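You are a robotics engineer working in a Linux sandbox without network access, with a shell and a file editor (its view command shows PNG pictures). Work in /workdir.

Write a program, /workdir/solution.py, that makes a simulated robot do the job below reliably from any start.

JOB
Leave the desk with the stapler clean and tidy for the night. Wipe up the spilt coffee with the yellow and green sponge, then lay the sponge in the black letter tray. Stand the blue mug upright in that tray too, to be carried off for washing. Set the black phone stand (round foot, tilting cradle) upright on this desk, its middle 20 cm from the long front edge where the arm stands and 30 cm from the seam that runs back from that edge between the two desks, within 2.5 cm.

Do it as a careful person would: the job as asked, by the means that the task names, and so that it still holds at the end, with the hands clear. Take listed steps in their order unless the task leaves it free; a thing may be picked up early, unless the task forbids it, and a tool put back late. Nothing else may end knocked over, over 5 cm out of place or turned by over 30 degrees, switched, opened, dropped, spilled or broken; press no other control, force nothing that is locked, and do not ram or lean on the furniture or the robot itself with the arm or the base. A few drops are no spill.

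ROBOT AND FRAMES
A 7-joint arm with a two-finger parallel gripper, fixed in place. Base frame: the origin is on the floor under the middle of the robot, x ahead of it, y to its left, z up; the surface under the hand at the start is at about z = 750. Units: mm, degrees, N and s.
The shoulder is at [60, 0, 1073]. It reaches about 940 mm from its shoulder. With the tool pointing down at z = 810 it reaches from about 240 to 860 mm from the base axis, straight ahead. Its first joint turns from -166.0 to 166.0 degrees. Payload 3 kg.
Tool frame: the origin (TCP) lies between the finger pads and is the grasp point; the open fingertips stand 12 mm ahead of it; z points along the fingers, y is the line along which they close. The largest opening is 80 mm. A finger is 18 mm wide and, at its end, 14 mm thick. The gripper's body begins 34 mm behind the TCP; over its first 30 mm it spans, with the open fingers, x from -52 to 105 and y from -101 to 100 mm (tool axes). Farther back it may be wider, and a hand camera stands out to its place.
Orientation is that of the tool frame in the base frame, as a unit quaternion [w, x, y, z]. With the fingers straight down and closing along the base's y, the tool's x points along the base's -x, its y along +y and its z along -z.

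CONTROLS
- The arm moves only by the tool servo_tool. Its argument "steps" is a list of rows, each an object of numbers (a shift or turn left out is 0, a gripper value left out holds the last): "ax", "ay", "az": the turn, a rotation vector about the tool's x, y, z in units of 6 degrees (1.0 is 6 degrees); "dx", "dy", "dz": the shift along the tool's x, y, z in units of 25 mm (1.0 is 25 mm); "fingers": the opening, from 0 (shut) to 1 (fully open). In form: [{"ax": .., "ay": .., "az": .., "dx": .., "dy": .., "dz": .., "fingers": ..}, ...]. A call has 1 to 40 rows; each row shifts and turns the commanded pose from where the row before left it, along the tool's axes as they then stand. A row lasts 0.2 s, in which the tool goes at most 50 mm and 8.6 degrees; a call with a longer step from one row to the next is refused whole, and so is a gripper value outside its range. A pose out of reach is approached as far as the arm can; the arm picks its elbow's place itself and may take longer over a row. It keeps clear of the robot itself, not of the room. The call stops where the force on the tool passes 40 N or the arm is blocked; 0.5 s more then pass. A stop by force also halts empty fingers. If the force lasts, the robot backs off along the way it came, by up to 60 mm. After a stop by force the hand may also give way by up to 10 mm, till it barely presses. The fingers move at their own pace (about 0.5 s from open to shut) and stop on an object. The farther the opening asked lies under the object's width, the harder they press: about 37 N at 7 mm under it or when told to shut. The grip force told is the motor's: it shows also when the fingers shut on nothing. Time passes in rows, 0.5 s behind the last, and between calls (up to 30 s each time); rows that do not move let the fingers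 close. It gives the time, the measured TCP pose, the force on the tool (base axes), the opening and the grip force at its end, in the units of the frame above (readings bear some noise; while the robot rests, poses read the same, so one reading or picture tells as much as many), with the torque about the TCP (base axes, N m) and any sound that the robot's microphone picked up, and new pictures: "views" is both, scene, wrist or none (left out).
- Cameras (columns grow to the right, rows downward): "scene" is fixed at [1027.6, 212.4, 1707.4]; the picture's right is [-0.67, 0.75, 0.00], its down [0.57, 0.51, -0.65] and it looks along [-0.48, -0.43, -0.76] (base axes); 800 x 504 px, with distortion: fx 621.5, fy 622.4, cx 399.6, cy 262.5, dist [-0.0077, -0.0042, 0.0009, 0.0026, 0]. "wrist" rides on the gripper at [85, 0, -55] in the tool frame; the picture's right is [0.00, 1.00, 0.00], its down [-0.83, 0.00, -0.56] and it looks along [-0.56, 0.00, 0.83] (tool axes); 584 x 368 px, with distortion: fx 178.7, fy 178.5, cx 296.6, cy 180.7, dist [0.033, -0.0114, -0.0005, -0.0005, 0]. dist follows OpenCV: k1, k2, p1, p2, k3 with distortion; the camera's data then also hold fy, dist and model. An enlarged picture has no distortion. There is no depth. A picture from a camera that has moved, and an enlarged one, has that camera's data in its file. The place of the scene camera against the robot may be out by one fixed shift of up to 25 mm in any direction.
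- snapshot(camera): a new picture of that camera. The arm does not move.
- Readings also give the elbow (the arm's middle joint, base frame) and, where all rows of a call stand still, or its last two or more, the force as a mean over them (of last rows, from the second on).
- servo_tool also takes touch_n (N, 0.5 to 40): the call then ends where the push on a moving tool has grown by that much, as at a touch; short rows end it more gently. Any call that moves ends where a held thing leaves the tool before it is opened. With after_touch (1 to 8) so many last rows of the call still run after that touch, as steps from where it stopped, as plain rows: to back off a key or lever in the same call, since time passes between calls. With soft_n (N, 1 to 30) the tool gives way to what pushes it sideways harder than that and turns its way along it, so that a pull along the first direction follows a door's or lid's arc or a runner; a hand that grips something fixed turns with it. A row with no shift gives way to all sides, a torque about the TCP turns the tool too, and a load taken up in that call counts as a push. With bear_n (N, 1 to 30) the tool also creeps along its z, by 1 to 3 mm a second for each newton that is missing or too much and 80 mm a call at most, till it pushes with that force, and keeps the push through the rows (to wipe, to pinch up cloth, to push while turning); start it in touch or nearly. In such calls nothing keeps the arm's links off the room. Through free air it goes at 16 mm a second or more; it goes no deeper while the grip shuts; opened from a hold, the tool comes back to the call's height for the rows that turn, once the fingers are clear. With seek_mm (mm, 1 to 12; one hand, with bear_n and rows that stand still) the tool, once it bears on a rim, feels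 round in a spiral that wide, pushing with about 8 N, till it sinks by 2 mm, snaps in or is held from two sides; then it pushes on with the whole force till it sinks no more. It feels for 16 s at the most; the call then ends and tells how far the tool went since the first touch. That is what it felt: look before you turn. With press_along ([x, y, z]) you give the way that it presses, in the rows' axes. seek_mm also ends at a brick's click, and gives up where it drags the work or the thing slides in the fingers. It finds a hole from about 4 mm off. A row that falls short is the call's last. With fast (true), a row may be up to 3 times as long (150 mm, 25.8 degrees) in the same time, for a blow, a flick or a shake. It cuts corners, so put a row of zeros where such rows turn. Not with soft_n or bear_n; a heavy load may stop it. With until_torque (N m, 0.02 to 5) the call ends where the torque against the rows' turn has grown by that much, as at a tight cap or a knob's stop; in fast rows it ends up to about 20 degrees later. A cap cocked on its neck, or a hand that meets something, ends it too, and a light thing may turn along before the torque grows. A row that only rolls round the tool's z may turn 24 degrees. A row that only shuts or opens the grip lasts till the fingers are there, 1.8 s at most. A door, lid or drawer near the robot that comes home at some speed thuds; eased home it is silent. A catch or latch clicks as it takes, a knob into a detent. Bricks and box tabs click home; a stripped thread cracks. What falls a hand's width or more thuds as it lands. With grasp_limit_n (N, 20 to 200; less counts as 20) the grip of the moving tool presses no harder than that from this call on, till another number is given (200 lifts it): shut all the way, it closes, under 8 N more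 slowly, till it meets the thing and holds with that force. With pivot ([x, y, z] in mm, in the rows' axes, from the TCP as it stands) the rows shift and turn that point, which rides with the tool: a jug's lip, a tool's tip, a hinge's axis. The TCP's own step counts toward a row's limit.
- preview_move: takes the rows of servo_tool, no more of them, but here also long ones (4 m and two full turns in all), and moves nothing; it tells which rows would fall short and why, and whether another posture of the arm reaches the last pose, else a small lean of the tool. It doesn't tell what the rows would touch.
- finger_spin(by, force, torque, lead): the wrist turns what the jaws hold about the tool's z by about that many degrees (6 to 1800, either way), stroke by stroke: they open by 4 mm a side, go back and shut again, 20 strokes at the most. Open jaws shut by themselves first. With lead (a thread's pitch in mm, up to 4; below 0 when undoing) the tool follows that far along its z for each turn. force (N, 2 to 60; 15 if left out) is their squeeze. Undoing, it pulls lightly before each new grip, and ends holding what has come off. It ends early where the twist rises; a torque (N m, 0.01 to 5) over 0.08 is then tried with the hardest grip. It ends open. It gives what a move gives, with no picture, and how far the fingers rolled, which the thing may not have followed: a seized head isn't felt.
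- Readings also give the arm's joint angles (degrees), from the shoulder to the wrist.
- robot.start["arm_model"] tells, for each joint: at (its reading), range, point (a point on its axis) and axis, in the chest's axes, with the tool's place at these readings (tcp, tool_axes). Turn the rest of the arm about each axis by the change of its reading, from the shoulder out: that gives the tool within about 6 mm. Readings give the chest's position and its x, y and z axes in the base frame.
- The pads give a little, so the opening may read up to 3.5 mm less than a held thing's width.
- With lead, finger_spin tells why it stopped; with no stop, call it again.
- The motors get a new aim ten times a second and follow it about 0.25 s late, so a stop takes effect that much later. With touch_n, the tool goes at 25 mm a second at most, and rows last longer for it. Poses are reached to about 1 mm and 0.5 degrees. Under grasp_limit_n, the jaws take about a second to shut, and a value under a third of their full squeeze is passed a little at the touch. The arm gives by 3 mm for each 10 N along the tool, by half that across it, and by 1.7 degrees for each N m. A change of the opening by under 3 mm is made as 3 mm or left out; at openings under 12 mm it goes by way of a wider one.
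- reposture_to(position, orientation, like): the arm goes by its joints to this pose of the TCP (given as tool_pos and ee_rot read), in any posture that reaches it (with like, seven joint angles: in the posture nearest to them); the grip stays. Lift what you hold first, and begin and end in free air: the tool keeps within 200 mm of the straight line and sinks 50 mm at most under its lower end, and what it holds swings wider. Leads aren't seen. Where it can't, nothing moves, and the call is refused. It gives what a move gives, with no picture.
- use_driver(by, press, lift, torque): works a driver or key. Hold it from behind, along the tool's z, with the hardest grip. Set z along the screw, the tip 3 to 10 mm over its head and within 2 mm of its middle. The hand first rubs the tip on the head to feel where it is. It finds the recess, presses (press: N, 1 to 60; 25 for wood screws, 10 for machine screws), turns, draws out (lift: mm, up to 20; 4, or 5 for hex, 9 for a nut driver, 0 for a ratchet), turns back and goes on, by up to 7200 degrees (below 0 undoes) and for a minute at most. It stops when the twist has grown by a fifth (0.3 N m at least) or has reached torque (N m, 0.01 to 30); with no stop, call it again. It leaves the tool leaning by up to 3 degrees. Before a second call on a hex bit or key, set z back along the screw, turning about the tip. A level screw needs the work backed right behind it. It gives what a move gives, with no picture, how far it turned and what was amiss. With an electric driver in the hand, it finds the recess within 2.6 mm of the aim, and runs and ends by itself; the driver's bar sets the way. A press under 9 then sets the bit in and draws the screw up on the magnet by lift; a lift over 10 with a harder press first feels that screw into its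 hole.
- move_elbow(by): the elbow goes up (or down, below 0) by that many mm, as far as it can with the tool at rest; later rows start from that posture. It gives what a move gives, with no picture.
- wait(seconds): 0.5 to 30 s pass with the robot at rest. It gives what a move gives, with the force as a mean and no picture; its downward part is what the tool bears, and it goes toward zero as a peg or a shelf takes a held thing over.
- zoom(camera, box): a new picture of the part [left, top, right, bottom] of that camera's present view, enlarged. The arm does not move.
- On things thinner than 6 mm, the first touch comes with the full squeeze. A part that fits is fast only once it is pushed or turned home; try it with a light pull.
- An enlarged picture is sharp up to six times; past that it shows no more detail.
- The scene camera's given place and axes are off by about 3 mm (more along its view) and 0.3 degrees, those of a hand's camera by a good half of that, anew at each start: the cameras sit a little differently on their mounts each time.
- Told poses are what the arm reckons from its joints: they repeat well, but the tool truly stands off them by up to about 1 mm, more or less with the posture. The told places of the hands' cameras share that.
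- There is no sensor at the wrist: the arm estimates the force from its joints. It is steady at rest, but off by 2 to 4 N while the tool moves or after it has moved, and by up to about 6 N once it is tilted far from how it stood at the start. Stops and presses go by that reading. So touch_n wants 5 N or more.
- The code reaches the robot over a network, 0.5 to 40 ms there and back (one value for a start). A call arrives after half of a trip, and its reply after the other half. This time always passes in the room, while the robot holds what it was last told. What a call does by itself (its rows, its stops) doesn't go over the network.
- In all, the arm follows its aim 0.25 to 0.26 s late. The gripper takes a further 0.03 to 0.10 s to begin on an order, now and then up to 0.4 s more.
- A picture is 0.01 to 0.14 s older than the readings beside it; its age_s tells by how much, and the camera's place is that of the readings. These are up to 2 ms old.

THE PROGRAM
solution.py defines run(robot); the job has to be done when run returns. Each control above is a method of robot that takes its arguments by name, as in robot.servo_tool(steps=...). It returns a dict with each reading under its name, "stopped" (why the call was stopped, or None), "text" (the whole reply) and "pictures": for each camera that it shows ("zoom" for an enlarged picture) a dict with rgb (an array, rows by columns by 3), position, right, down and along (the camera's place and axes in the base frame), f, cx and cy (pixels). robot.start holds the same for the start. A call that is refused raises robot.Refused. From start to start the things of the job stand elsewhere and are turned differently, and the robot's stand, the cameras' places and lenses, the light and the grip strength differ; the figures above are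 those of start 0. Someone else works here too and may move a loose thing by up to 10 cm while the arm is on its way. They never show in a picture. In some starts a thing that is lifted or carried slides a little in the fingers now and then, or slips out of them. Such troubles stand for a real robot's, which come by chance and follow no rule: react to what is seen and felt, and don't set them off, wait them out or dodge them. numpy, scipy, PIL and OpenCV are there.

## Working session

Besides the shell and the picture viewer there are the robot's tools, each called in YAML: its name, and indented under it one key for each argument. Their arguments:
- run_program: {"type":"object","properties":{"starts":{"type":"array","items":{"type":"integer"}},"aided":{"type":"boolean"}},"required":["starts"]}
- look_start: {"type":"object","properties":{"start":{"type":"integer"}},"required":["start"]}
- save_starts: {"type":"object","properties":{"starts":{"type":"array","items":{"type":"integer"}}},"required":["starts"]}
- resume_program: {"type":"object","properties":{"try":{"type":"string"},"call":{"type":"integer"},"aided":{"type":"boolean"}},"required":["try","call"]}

Start 0 reads:
clock: 0.0
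tool_pos: [372.3, -57.6, 1080.2]
ee_rot: [0.001, 0.0, 1.0, -0.001]
wrist_force: [0.0, 0.0, 0.0]
ft_torque: [0.0, 0.0, 0.0]
width: 80.0
finger_force: 0.1
joint angles: [0.7, -44.0, -9.9, 156.0, -7.6, 67.7, -3.7]
elbow: [-101.1, -16.0, 1357.0]
chest position: [-0.0, -0.0, 1073.1]
chest axes: [[1.0, -0.0002, 0.0], [0.0002, 1.0, 0.0], [0.0, 0.0, 1.0]]
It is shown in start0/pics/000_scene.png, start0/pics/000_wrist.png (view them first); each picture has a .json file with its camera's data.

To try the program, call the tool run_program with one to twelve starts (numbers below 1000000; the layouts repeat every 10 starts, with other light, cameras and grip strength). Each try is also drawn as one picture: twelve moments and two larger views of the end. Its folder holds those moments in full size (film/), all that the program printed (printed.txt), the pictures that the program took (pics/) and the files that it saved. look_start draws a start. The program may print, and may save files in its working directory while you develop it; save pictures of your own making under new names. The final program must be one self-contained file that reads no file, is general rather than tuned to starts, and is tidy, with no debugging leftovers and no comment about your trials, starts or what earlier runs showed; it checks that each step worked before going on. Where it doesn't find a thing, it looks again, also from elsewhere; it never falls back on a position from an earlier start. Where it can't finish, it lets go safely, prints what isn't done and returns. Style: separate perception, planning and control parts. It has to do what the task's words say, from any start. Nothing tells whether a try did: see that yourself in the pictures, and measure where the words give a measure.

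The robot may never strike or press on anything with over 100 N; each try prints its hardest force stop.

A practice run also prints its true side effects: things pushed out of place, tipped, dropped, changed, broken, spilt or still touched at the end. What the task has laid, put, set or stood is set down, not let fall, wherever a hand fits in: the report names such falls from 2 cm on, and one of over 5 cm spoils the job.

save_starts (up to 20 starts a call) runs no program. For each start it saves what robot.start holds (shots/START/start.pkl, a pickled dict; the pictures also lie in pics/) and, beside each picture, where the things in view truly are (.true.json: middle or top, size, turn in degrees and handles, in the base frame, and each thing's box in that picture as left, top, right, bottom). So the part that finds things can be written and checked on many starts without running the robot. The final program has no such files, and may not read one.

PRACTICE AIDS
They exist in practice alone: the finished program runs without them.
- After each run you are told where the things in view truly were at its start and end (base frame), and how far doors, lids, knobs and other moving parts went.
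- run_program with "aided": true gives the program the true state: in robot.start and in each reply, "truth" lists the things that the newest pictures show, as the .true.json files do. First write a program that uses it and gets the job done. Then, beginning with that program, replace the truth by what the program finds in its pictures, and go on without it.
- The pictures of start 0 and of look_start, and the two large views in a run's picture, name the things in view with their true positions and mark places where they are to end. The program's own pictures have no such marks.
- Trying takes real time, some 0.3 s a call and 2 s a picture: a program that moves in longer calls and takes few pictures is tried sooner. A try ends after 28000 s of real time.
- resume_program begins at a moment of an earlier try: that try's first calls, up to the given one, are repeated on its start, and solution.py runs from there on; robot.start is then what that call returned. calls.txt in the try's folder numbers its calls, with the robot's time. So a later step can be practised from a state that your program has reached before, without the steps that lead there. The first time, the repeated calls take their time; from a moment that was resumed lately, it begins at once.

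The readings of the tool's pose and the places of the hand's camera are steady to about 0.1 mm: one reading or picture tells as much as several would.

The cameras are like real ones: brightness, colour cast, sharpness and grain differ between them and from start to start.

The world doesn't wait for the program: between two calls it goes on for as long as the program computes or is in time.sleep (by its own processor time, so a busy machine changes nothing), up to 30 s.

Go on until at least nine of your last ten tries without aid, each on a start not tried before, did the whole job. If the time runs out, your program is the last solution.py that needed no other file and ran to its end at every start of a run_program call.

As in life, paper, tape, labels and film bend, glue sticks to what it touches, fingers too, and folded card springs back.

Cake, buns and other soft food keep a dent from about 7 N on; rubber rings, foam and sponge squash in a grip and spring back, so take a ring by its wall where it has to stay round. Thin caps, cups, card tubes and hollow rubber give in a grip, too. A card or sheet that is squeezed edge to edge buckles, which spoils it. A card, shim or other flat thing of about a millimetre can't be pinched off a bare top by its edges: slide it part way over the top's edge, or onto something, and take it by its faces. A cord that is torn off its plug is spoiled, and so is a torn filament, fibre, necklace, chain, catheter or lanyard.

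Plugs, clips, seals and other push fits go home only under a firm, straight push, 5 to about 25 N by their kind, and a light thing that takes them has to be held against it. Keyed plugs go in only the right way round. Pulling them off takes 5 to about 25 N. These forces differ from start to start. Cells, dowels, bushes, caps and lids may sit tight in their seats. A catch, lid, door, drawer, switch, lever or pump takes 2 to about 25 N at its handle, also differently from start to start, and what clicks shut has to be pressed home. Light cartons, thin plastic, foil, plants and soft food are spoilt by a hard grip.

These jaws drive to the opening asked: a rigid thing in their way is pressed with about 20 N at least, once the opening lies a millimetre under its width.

```bash
cd /workdir; ls -laR . | head -50; cat start0/pics/*.json; nproc; free -g; python3 -c "import cv2, scipy, numpy, PIL; print(cv2.__version__, scipy.__version__, numpy.__version__, PIL.__version__)"; python3 --version
```

```text
.:
total 16
drwxr-xr-x  4 agent agent 4096 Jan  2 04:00 .
drwxr-xr-x 22 root  root  4096 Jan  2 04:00 ..
drwxr-xr-x  2 agent agent 4096 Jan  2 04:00 pics
drwxr-xr-x  3 agent agent 4096 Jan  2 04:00 start0

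./pics:
total 8
drwxr-xr-x 2 agent agent 4096 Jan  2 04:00 .
drwxr-xr-x 4 agent agent 4096 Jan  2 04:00 ..

./start0:
total 12
drwxr-xr-x 3 agent agent 4096 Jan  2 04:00 .
drwxr-xr-x 4 agent agent 4096 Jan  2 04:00 ..
drwxr-xr-x 2 agent agent 4096 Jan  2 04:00 pics

./start0/pics:
total 828
drwxr-xr-x 2 agent agent   4096 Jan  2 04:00 .
drwxr-xr-x 3 agent agent   4096 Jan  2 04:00 ..
-rw-r--r-- 1 agent agent    274 Jan  1  1970 000_scene.json
-rw-r--r-- 1 agent agent 567723 Jan  1  1970 000_scene.png
-rw-r--r-- 1 agent agent    269 Jan  1  1970 000_wrist.json
-rw-r--r-- 1 agent agent 259330 Jan  1  1970 000_wrist.png
{"position": [1027.6, 212.4, 1707.4], "right": [-0.6661, 0.7459, 0.0], "down": [0.5696, 0.5087, -0.6455], "along": [-0.4815, -0.43, -0.7637], "f": 621.5, "cx": 399.6, "cy": 262.5, "fy": 622.4, "dist": [-0.0077, -0.0042, 0.0009, 0.0026, 0], "model": "radial", "age_s": 0.073}{"position": [285.7, -57.4, 1135.0], "right": [0.0, 1.0, -0.0025], "down": [0.8269, 0.0014, 0.5624], "along": [0.5624, -0.002, -0.8269], "f": 178.7, "cx": 296.6, "cy": 180.7, "fy": 178.5, "dist": [0.033, -0.0114, -0.0005, -0.0005, 0], "model": "radial", "age_s": 0.028}2
               total        used        free      shared  buff/cache   available
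Mem:               3           0           3           0           0           3
Swap:              0           0           0
4.12.0 1.16.1 2.3.5 12.3.0
Python 3.13.15
```

View /workdir/start0/pics/000_scene.png

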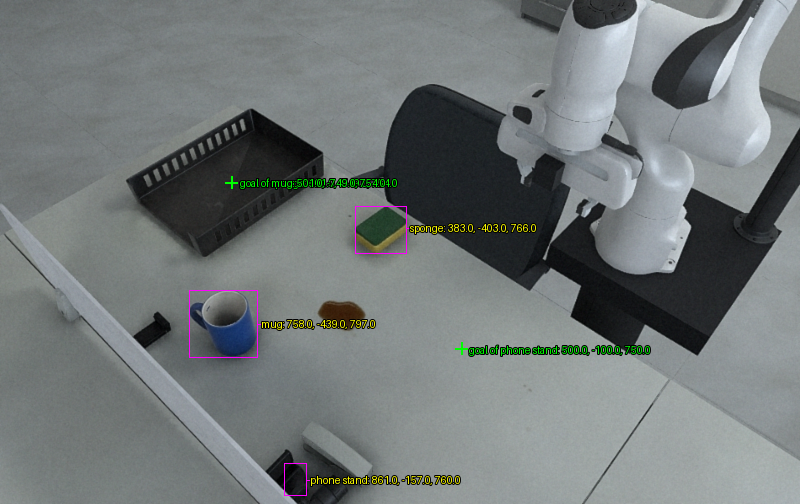

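View /workdir/start0/pics/000_wrist.png

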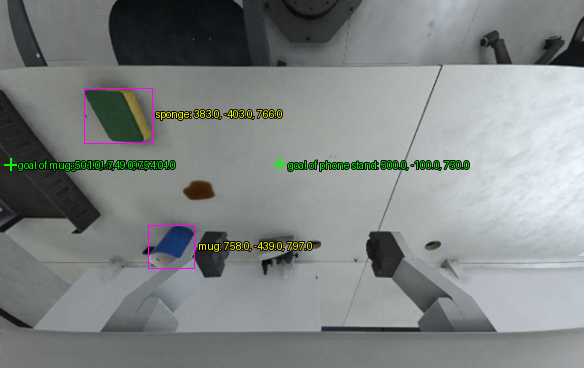

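save_starts:
  starts: [0,1,2,3,4,5,6,7,8,9,10,11,12,13,14,15,16,17,18,19]

```text
shots/0: start.pkl, pics/000_scene.true.json, pics/000_wrist.true.json
shots/1: start.pkl, pics/000_scene.true.json, pics/000_wrist.true.json
shots/2: start.pkl, pics/000_scene.true.json, pics/000_wrist.true.json
shots/3: start.pkl, pics/000_scene.true.json, pics/000_wrist.true.json
shots/4: start.pkl, pics/000_scene.true.json, pics/000_wrist.true.json
shots/5: start.pkl, pics/000_scene.true.json, pics/000_wrist.true.json
shots/6: start.pkl, pics/000_scene.true.json, pics/000_wrist.true.json
shots/7: start.pkl, pics/000_scene.true.json, pics/000_wrist.true.json
shots/8: start.pkl, pics/000_scene.true.json, pics/000_wrist.true.json
shots/9: start.pkl, pics/000_scene.true.json, pics/000_wrist.true.json
shots/10: start.pkl, pics/000_scene.true.json, pics/000_wrist.true.json
shots/11: start.pkl, pics/000_scene.true.json, pics/000_wrist.true.json
shots/12: start.pkl, pics/000_scene.true.json, pics/000_wrist.true.json
shots/13: start.pkl, pics/000_scene.true.json, pics/000_wrist.true.json
shots/14: start.pkl, pics/000_scene.true.json, pics/000_wrist.true.json
shots/15: start.pkl, pics/000_scene.true.json, pics/000_wrist.true.json
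shots/16: start.pkl, pics/000_scene.true.json, pics/000_wrist.true.json
shots/17: start.pkl, pics/000_scene.true.json, pics/000_wrist.true.json
shots/18: start.pkl, pics/000_scene.true.json, pics/000_wrist.true.json
shots/19: start.pkl, pics/000_scene.true.json, pics/000_wrist.true.json
```

look_start:
  start: 1

```text
clock: 0.0
tool_pos: [148.4, 504.3, 1099.9]
ee_rot: [0.0, 0.0, 1.0, -0.001]
wrist_force: [0.0, 0.0, 0.0]
ft_torque: [0.0, 0.0, 0.0]
width: 79.9
finger_force: 0.2
joint angles: [79.2, -7.2, 0.8, 122.6, 0.1, 64.8, 80.0]
elbow: [66.8, 42.0, 1397.0]
chest position: [-0.1, 0.1, 1073.1]
chest axes: [[1.0, 0.0, 0.0], [0.0, 1.0, 0.0], [0.0, 0.0, 1.0]]
pictures: runs/002_start1/pics/000_scene.png, runs/002_start1/pics/000_wrist.png
```

```bash
cd /workdir; ls -R shots/0 runs; cat shots/0/pics/*.true.json; python3 -c "
import pickle
d=pickle.load(open('shots/0/start.pkl','rb'))
for k,v in d.items():
    if k=='pictures':
        for c,p in v.items():
            print(c,{a:(b.shape if a=='rgb' else b) for a,b in p.items()})
    else: print(k,repr(v))
"
```

```text
runs:
002_start1

runs/002_start1:
pics

runs/002_start1/pics:
000_scene.json
000_scene.png
000_wrist.json
000_wrist.png

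shots/0:
pics
start.pkl

shots/0/pics:
000_scene.json
000_scene.png
000_scene.true.json
000_wrist.json
000_wrist.png
000_wrist.true.json
{"time_s": 0.0, "things": [{"name": "sponge", "centre": [383.0, -403.0, 766.0], "corners": [[429.0, -375.0, 753.0], [340.0, -371.0, 767.0], [337.0, -431.0, 753.0], [426.0, -435.0, 753.0]], "top_z": 782.0, "box": [355, 206, 406, 253]}, {"name": "letter tray", "top": [501.0, -749.0, 754.0], "size": [240.0, 330.0], "yaw": 90.0}, {"name": "mug", "centre": [758.0, -439.0, 797.0], "size": [116.0, 78.0, 95.0], "yaw": -64.0, "tilt": 0, "foot_top_z": [750.0, 845.0], "handles": [[781.0, -488.0, 805.0]], "box": [189, 290, 257, 357]}, {"name": "phone stand", "centre": [861.0, -157.0, 760.0], "size": [57.0, 57.0, 21.0], "yaw": -178.0, "tilt": 0, "foot_top_z": [750.0, 771.0], "box": [284, 463, 306, 495]}, {"name": "front right desk", "top": [590.0, -400.0, 750.0], "size": [1160.0, 560.0], "yaw": -90.0}]}{"time_s": 0.0, "things": [{"name": "sponge", "centre": [383.0, -403.0, 766.0], "corners": [[429.0, -375.0, 753.0], [340.0, -371.0, 767.0], [337.0, -431.0, 753.0], [426.0, -435.0, 753.0]], "top_z": 782.0, "box": [84, 88, 152, 143]}, {"name": "letter tray", "top": [501.0, -749.0, 754.0], "size": [240.0, 330.0], "yaw": 90.0}, {"name": "mug", "centre": [758.0, -439.0, 797.0], "size": [116.0, 78.0, 95.0], "yaw": -64.0, "tilt": 0, "foot_top_z": [750.0, 845.0], "handles": [[781.0, -488.0, 805.0]], "box": [148, 225, 194, 268]}, {"name": "phone stand", "centre": [861.0, -157.0, 760.0], "size": [57.0, 57.0, 21.0], "yaw": -178.0, "tilt": 0, "foot_top_z": [750.0, 771.0]}, {"name": "front right desk", "top": [590.0, -400.0, 750.0], "size": [1160.0, 560.0], "yaw": -90.0}]}stopped None
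text 'clock: 0.0\ntool_pos: [372.3, -57.6, 1080.2]\nee_rot: [0.001, 0.0, 1.0, -0.001]\nwrist_force: [0.0, 0.0, 0.0]\nft_torque: [0.0, 0.0, 0.0]\nwidth: 80.0\nfinger_force: 0.1\njoint angles: [0.7, -44.0, -9.9, 156.0, -7.6, 67.7, -3.7]\nelbow: [-101.1, -16.0, 1357.0]\nchest position: [-0.0, -0.0, 1073.1]\nchest axes: [[1.0, -0.0002, 0.0], [0.0002, 1.0, 0.0], [0.0, 0.0, 1.0]]'
clock 0.0
tool_pos [372.3, -57.6, 1080.2]
ee_rot [0.001, 0.0, 1.0, -0.001]
wrist_force [0.0, 0.0, 0.0]
ft_torque [0.0, 0.0, 0.0]
width 80.0
finger_force 0.1
joint angles [0.7, -44.0, -9.9, 156.0, -7.6, 67.7, -3.7]
elbow [-101.1, -16.0, 1357.0]
chest position [-0.0, -0.0, 1073.1]
chest axes [[1.0, -0.0002, 0.0], [0.0002, 1.0, 0.0], [0.0, 0.0, 1.0]]
scene {'position': array([1027.6,  212.4, 1707.4]), 'right': array([-0.6661,  0.7459,  0.    ]), 'down': array([ 0.5696,  0.5087, -0.6455]), 'along': array([-0.4815, -0.43  , -0.7637]), 'f': 621.5, 'cx': 399.6, 'cy': 262.5, 'fy': 622.4, 'dist': array([-0.0077, -0.0042,  0.0009,  0.0026,  0.    ]), 'model': 'radial', 'age_s': 0.073, 'rgb': (504, 800, 3)}
wrist {'position': array([ 285.7,  -57.4, 1135. ]), 'right': array([ 0.    ,  1.    , -0.0025]), 'down': array([0.8269, 0.0014, 0.5624]), 'along': array([ 0.5624, -0.002 , -0.8269]), 'f': 178.7, 'cx': 296.6, 'cy': 180.7, 'fy': 178.5, 'dist': array([ 0.033 , -0.0114, -0.0005, -0.0005,  0.    ]), 'model': 'radial', 'age_s': 0.028, 'rgb': (368, 584, 3)}
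arm_model {'at': [0.67, -43.98, -9.93, 155.97, -7.56, 67.67, -3.67], 'range': [[-164.0, 164.0], [-99.0, 99.0], [-164.0, 164.0], [6.0, 174.0], [-164.0, 164.0], [-33.0, 179.0], [-209.0, 119.0]], 'point': [[60.0, 0.0, 0.0], [60.0, 0.0, 0.0], [-159.4, -2.5, 227.4], [-100.8, -16.1, 283.8], [284.1, -51.6, 214.1], [284.1, -51.6, 214.1], [372.1, -57.4, 107.3]], 'axis': [[0.0, 0.0, 1.0], [-0.0116, 0.9999, 0.0], [-0.6944, -0.0081, 0.7195], [0.1127, 0.9864, 0.1198], [0.9236, -0.0595, -0.3786], [0.0635, 0.998, -0.0021], [0.0013, -0.0022, -1.0]], 'slides': [False, False, False, False, False, False, False], 'tcp': [372.2, -57.6, 7.3], 'tool_axes': [[-1.0, -0.0005, -0.0013], [-0.0005, 1.0, -0.0022], [0.0013, -0.0022, -1.0]]}
```

View /workdir/runs/002_start1/pics/000_scene.png

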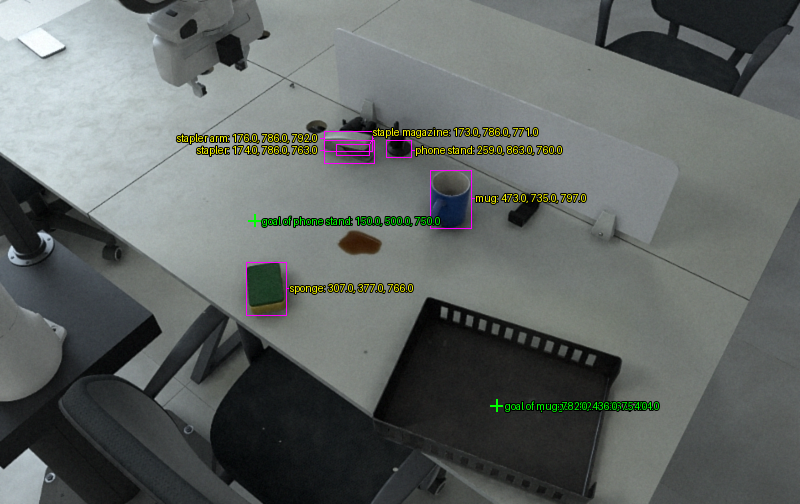

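View /workdir/runs/002_start1/pics/000_wrist.png

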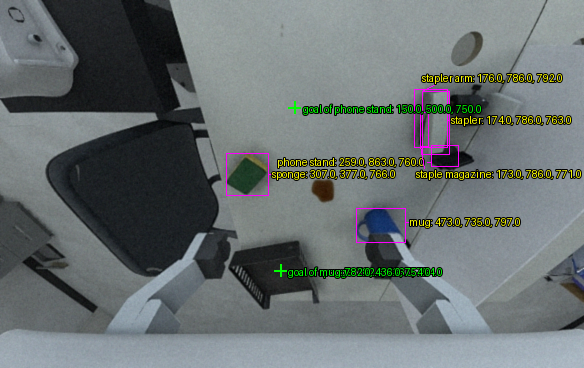

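```bash
cd /workdir; mkdir -p dev; cat > dev/mont.py <<'E'
import pickle, numpy as np, cv2, json
for cam in ['scene','wrist']:
  for g,ss in enumerate([[0,1,2,3],[4,5,6,7],[8,9,10,11]]):
    ims=[]
    for s in ss:
        d=pickle.load(open(f'shots/{s}/start.pkl','rb'))
        im=d[cam]['rgb'][:,:,::-1].copy() if cam in d else d['pictures'][cam]['rgb'][:,:,::-1].copy()
        cv2.putText(im,str(s),(10,30),0,1,(0,0,255),2)
        ims.append(im)
    cv2.imwrite(f'dev/m_{cam}{g}.png',np.vstack([np.hstack(ims[:2]),np.hstack(ims[2:])]))
for s in range(20):
    d=pickle.load(open(f'shots/{s}/start.pkl','rb'))
    print(s,d['tool_pos'],d['ee_rot'],d['joint angles'],d['scene']['position'],d['scene']['along'],d['scene']['f'],d['wrist']['f'], d['chest position'], list(d.keys()) if s==0 else '')
    seen={}
    for c in ['scene','wrist']:
        for t in json.load(open(f'shots/{s}/pics/000_{c}.true.json'))['things']:
            seen[t['name']]=t
    for n,t in seen.items():
        print('    ',{k:v for k,v in t.items() if k not in('box',)})
E
python3 dev/mont.py
```

```text
Traceback (most recent call last):
  File "/workdir/dev/mont.py", line 13, in <module>
    print(s,d['tool_pos'],d['ee_rot'],d['joint angles'],d['scene']['position'],d['scene']['along'],d['scene']['f'],d['wrist']['f'], d['chest position'], list(d.keys()) if s==0 else '')
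                                                        ~^^^^^^^^^
KeyError: 'scene'
```

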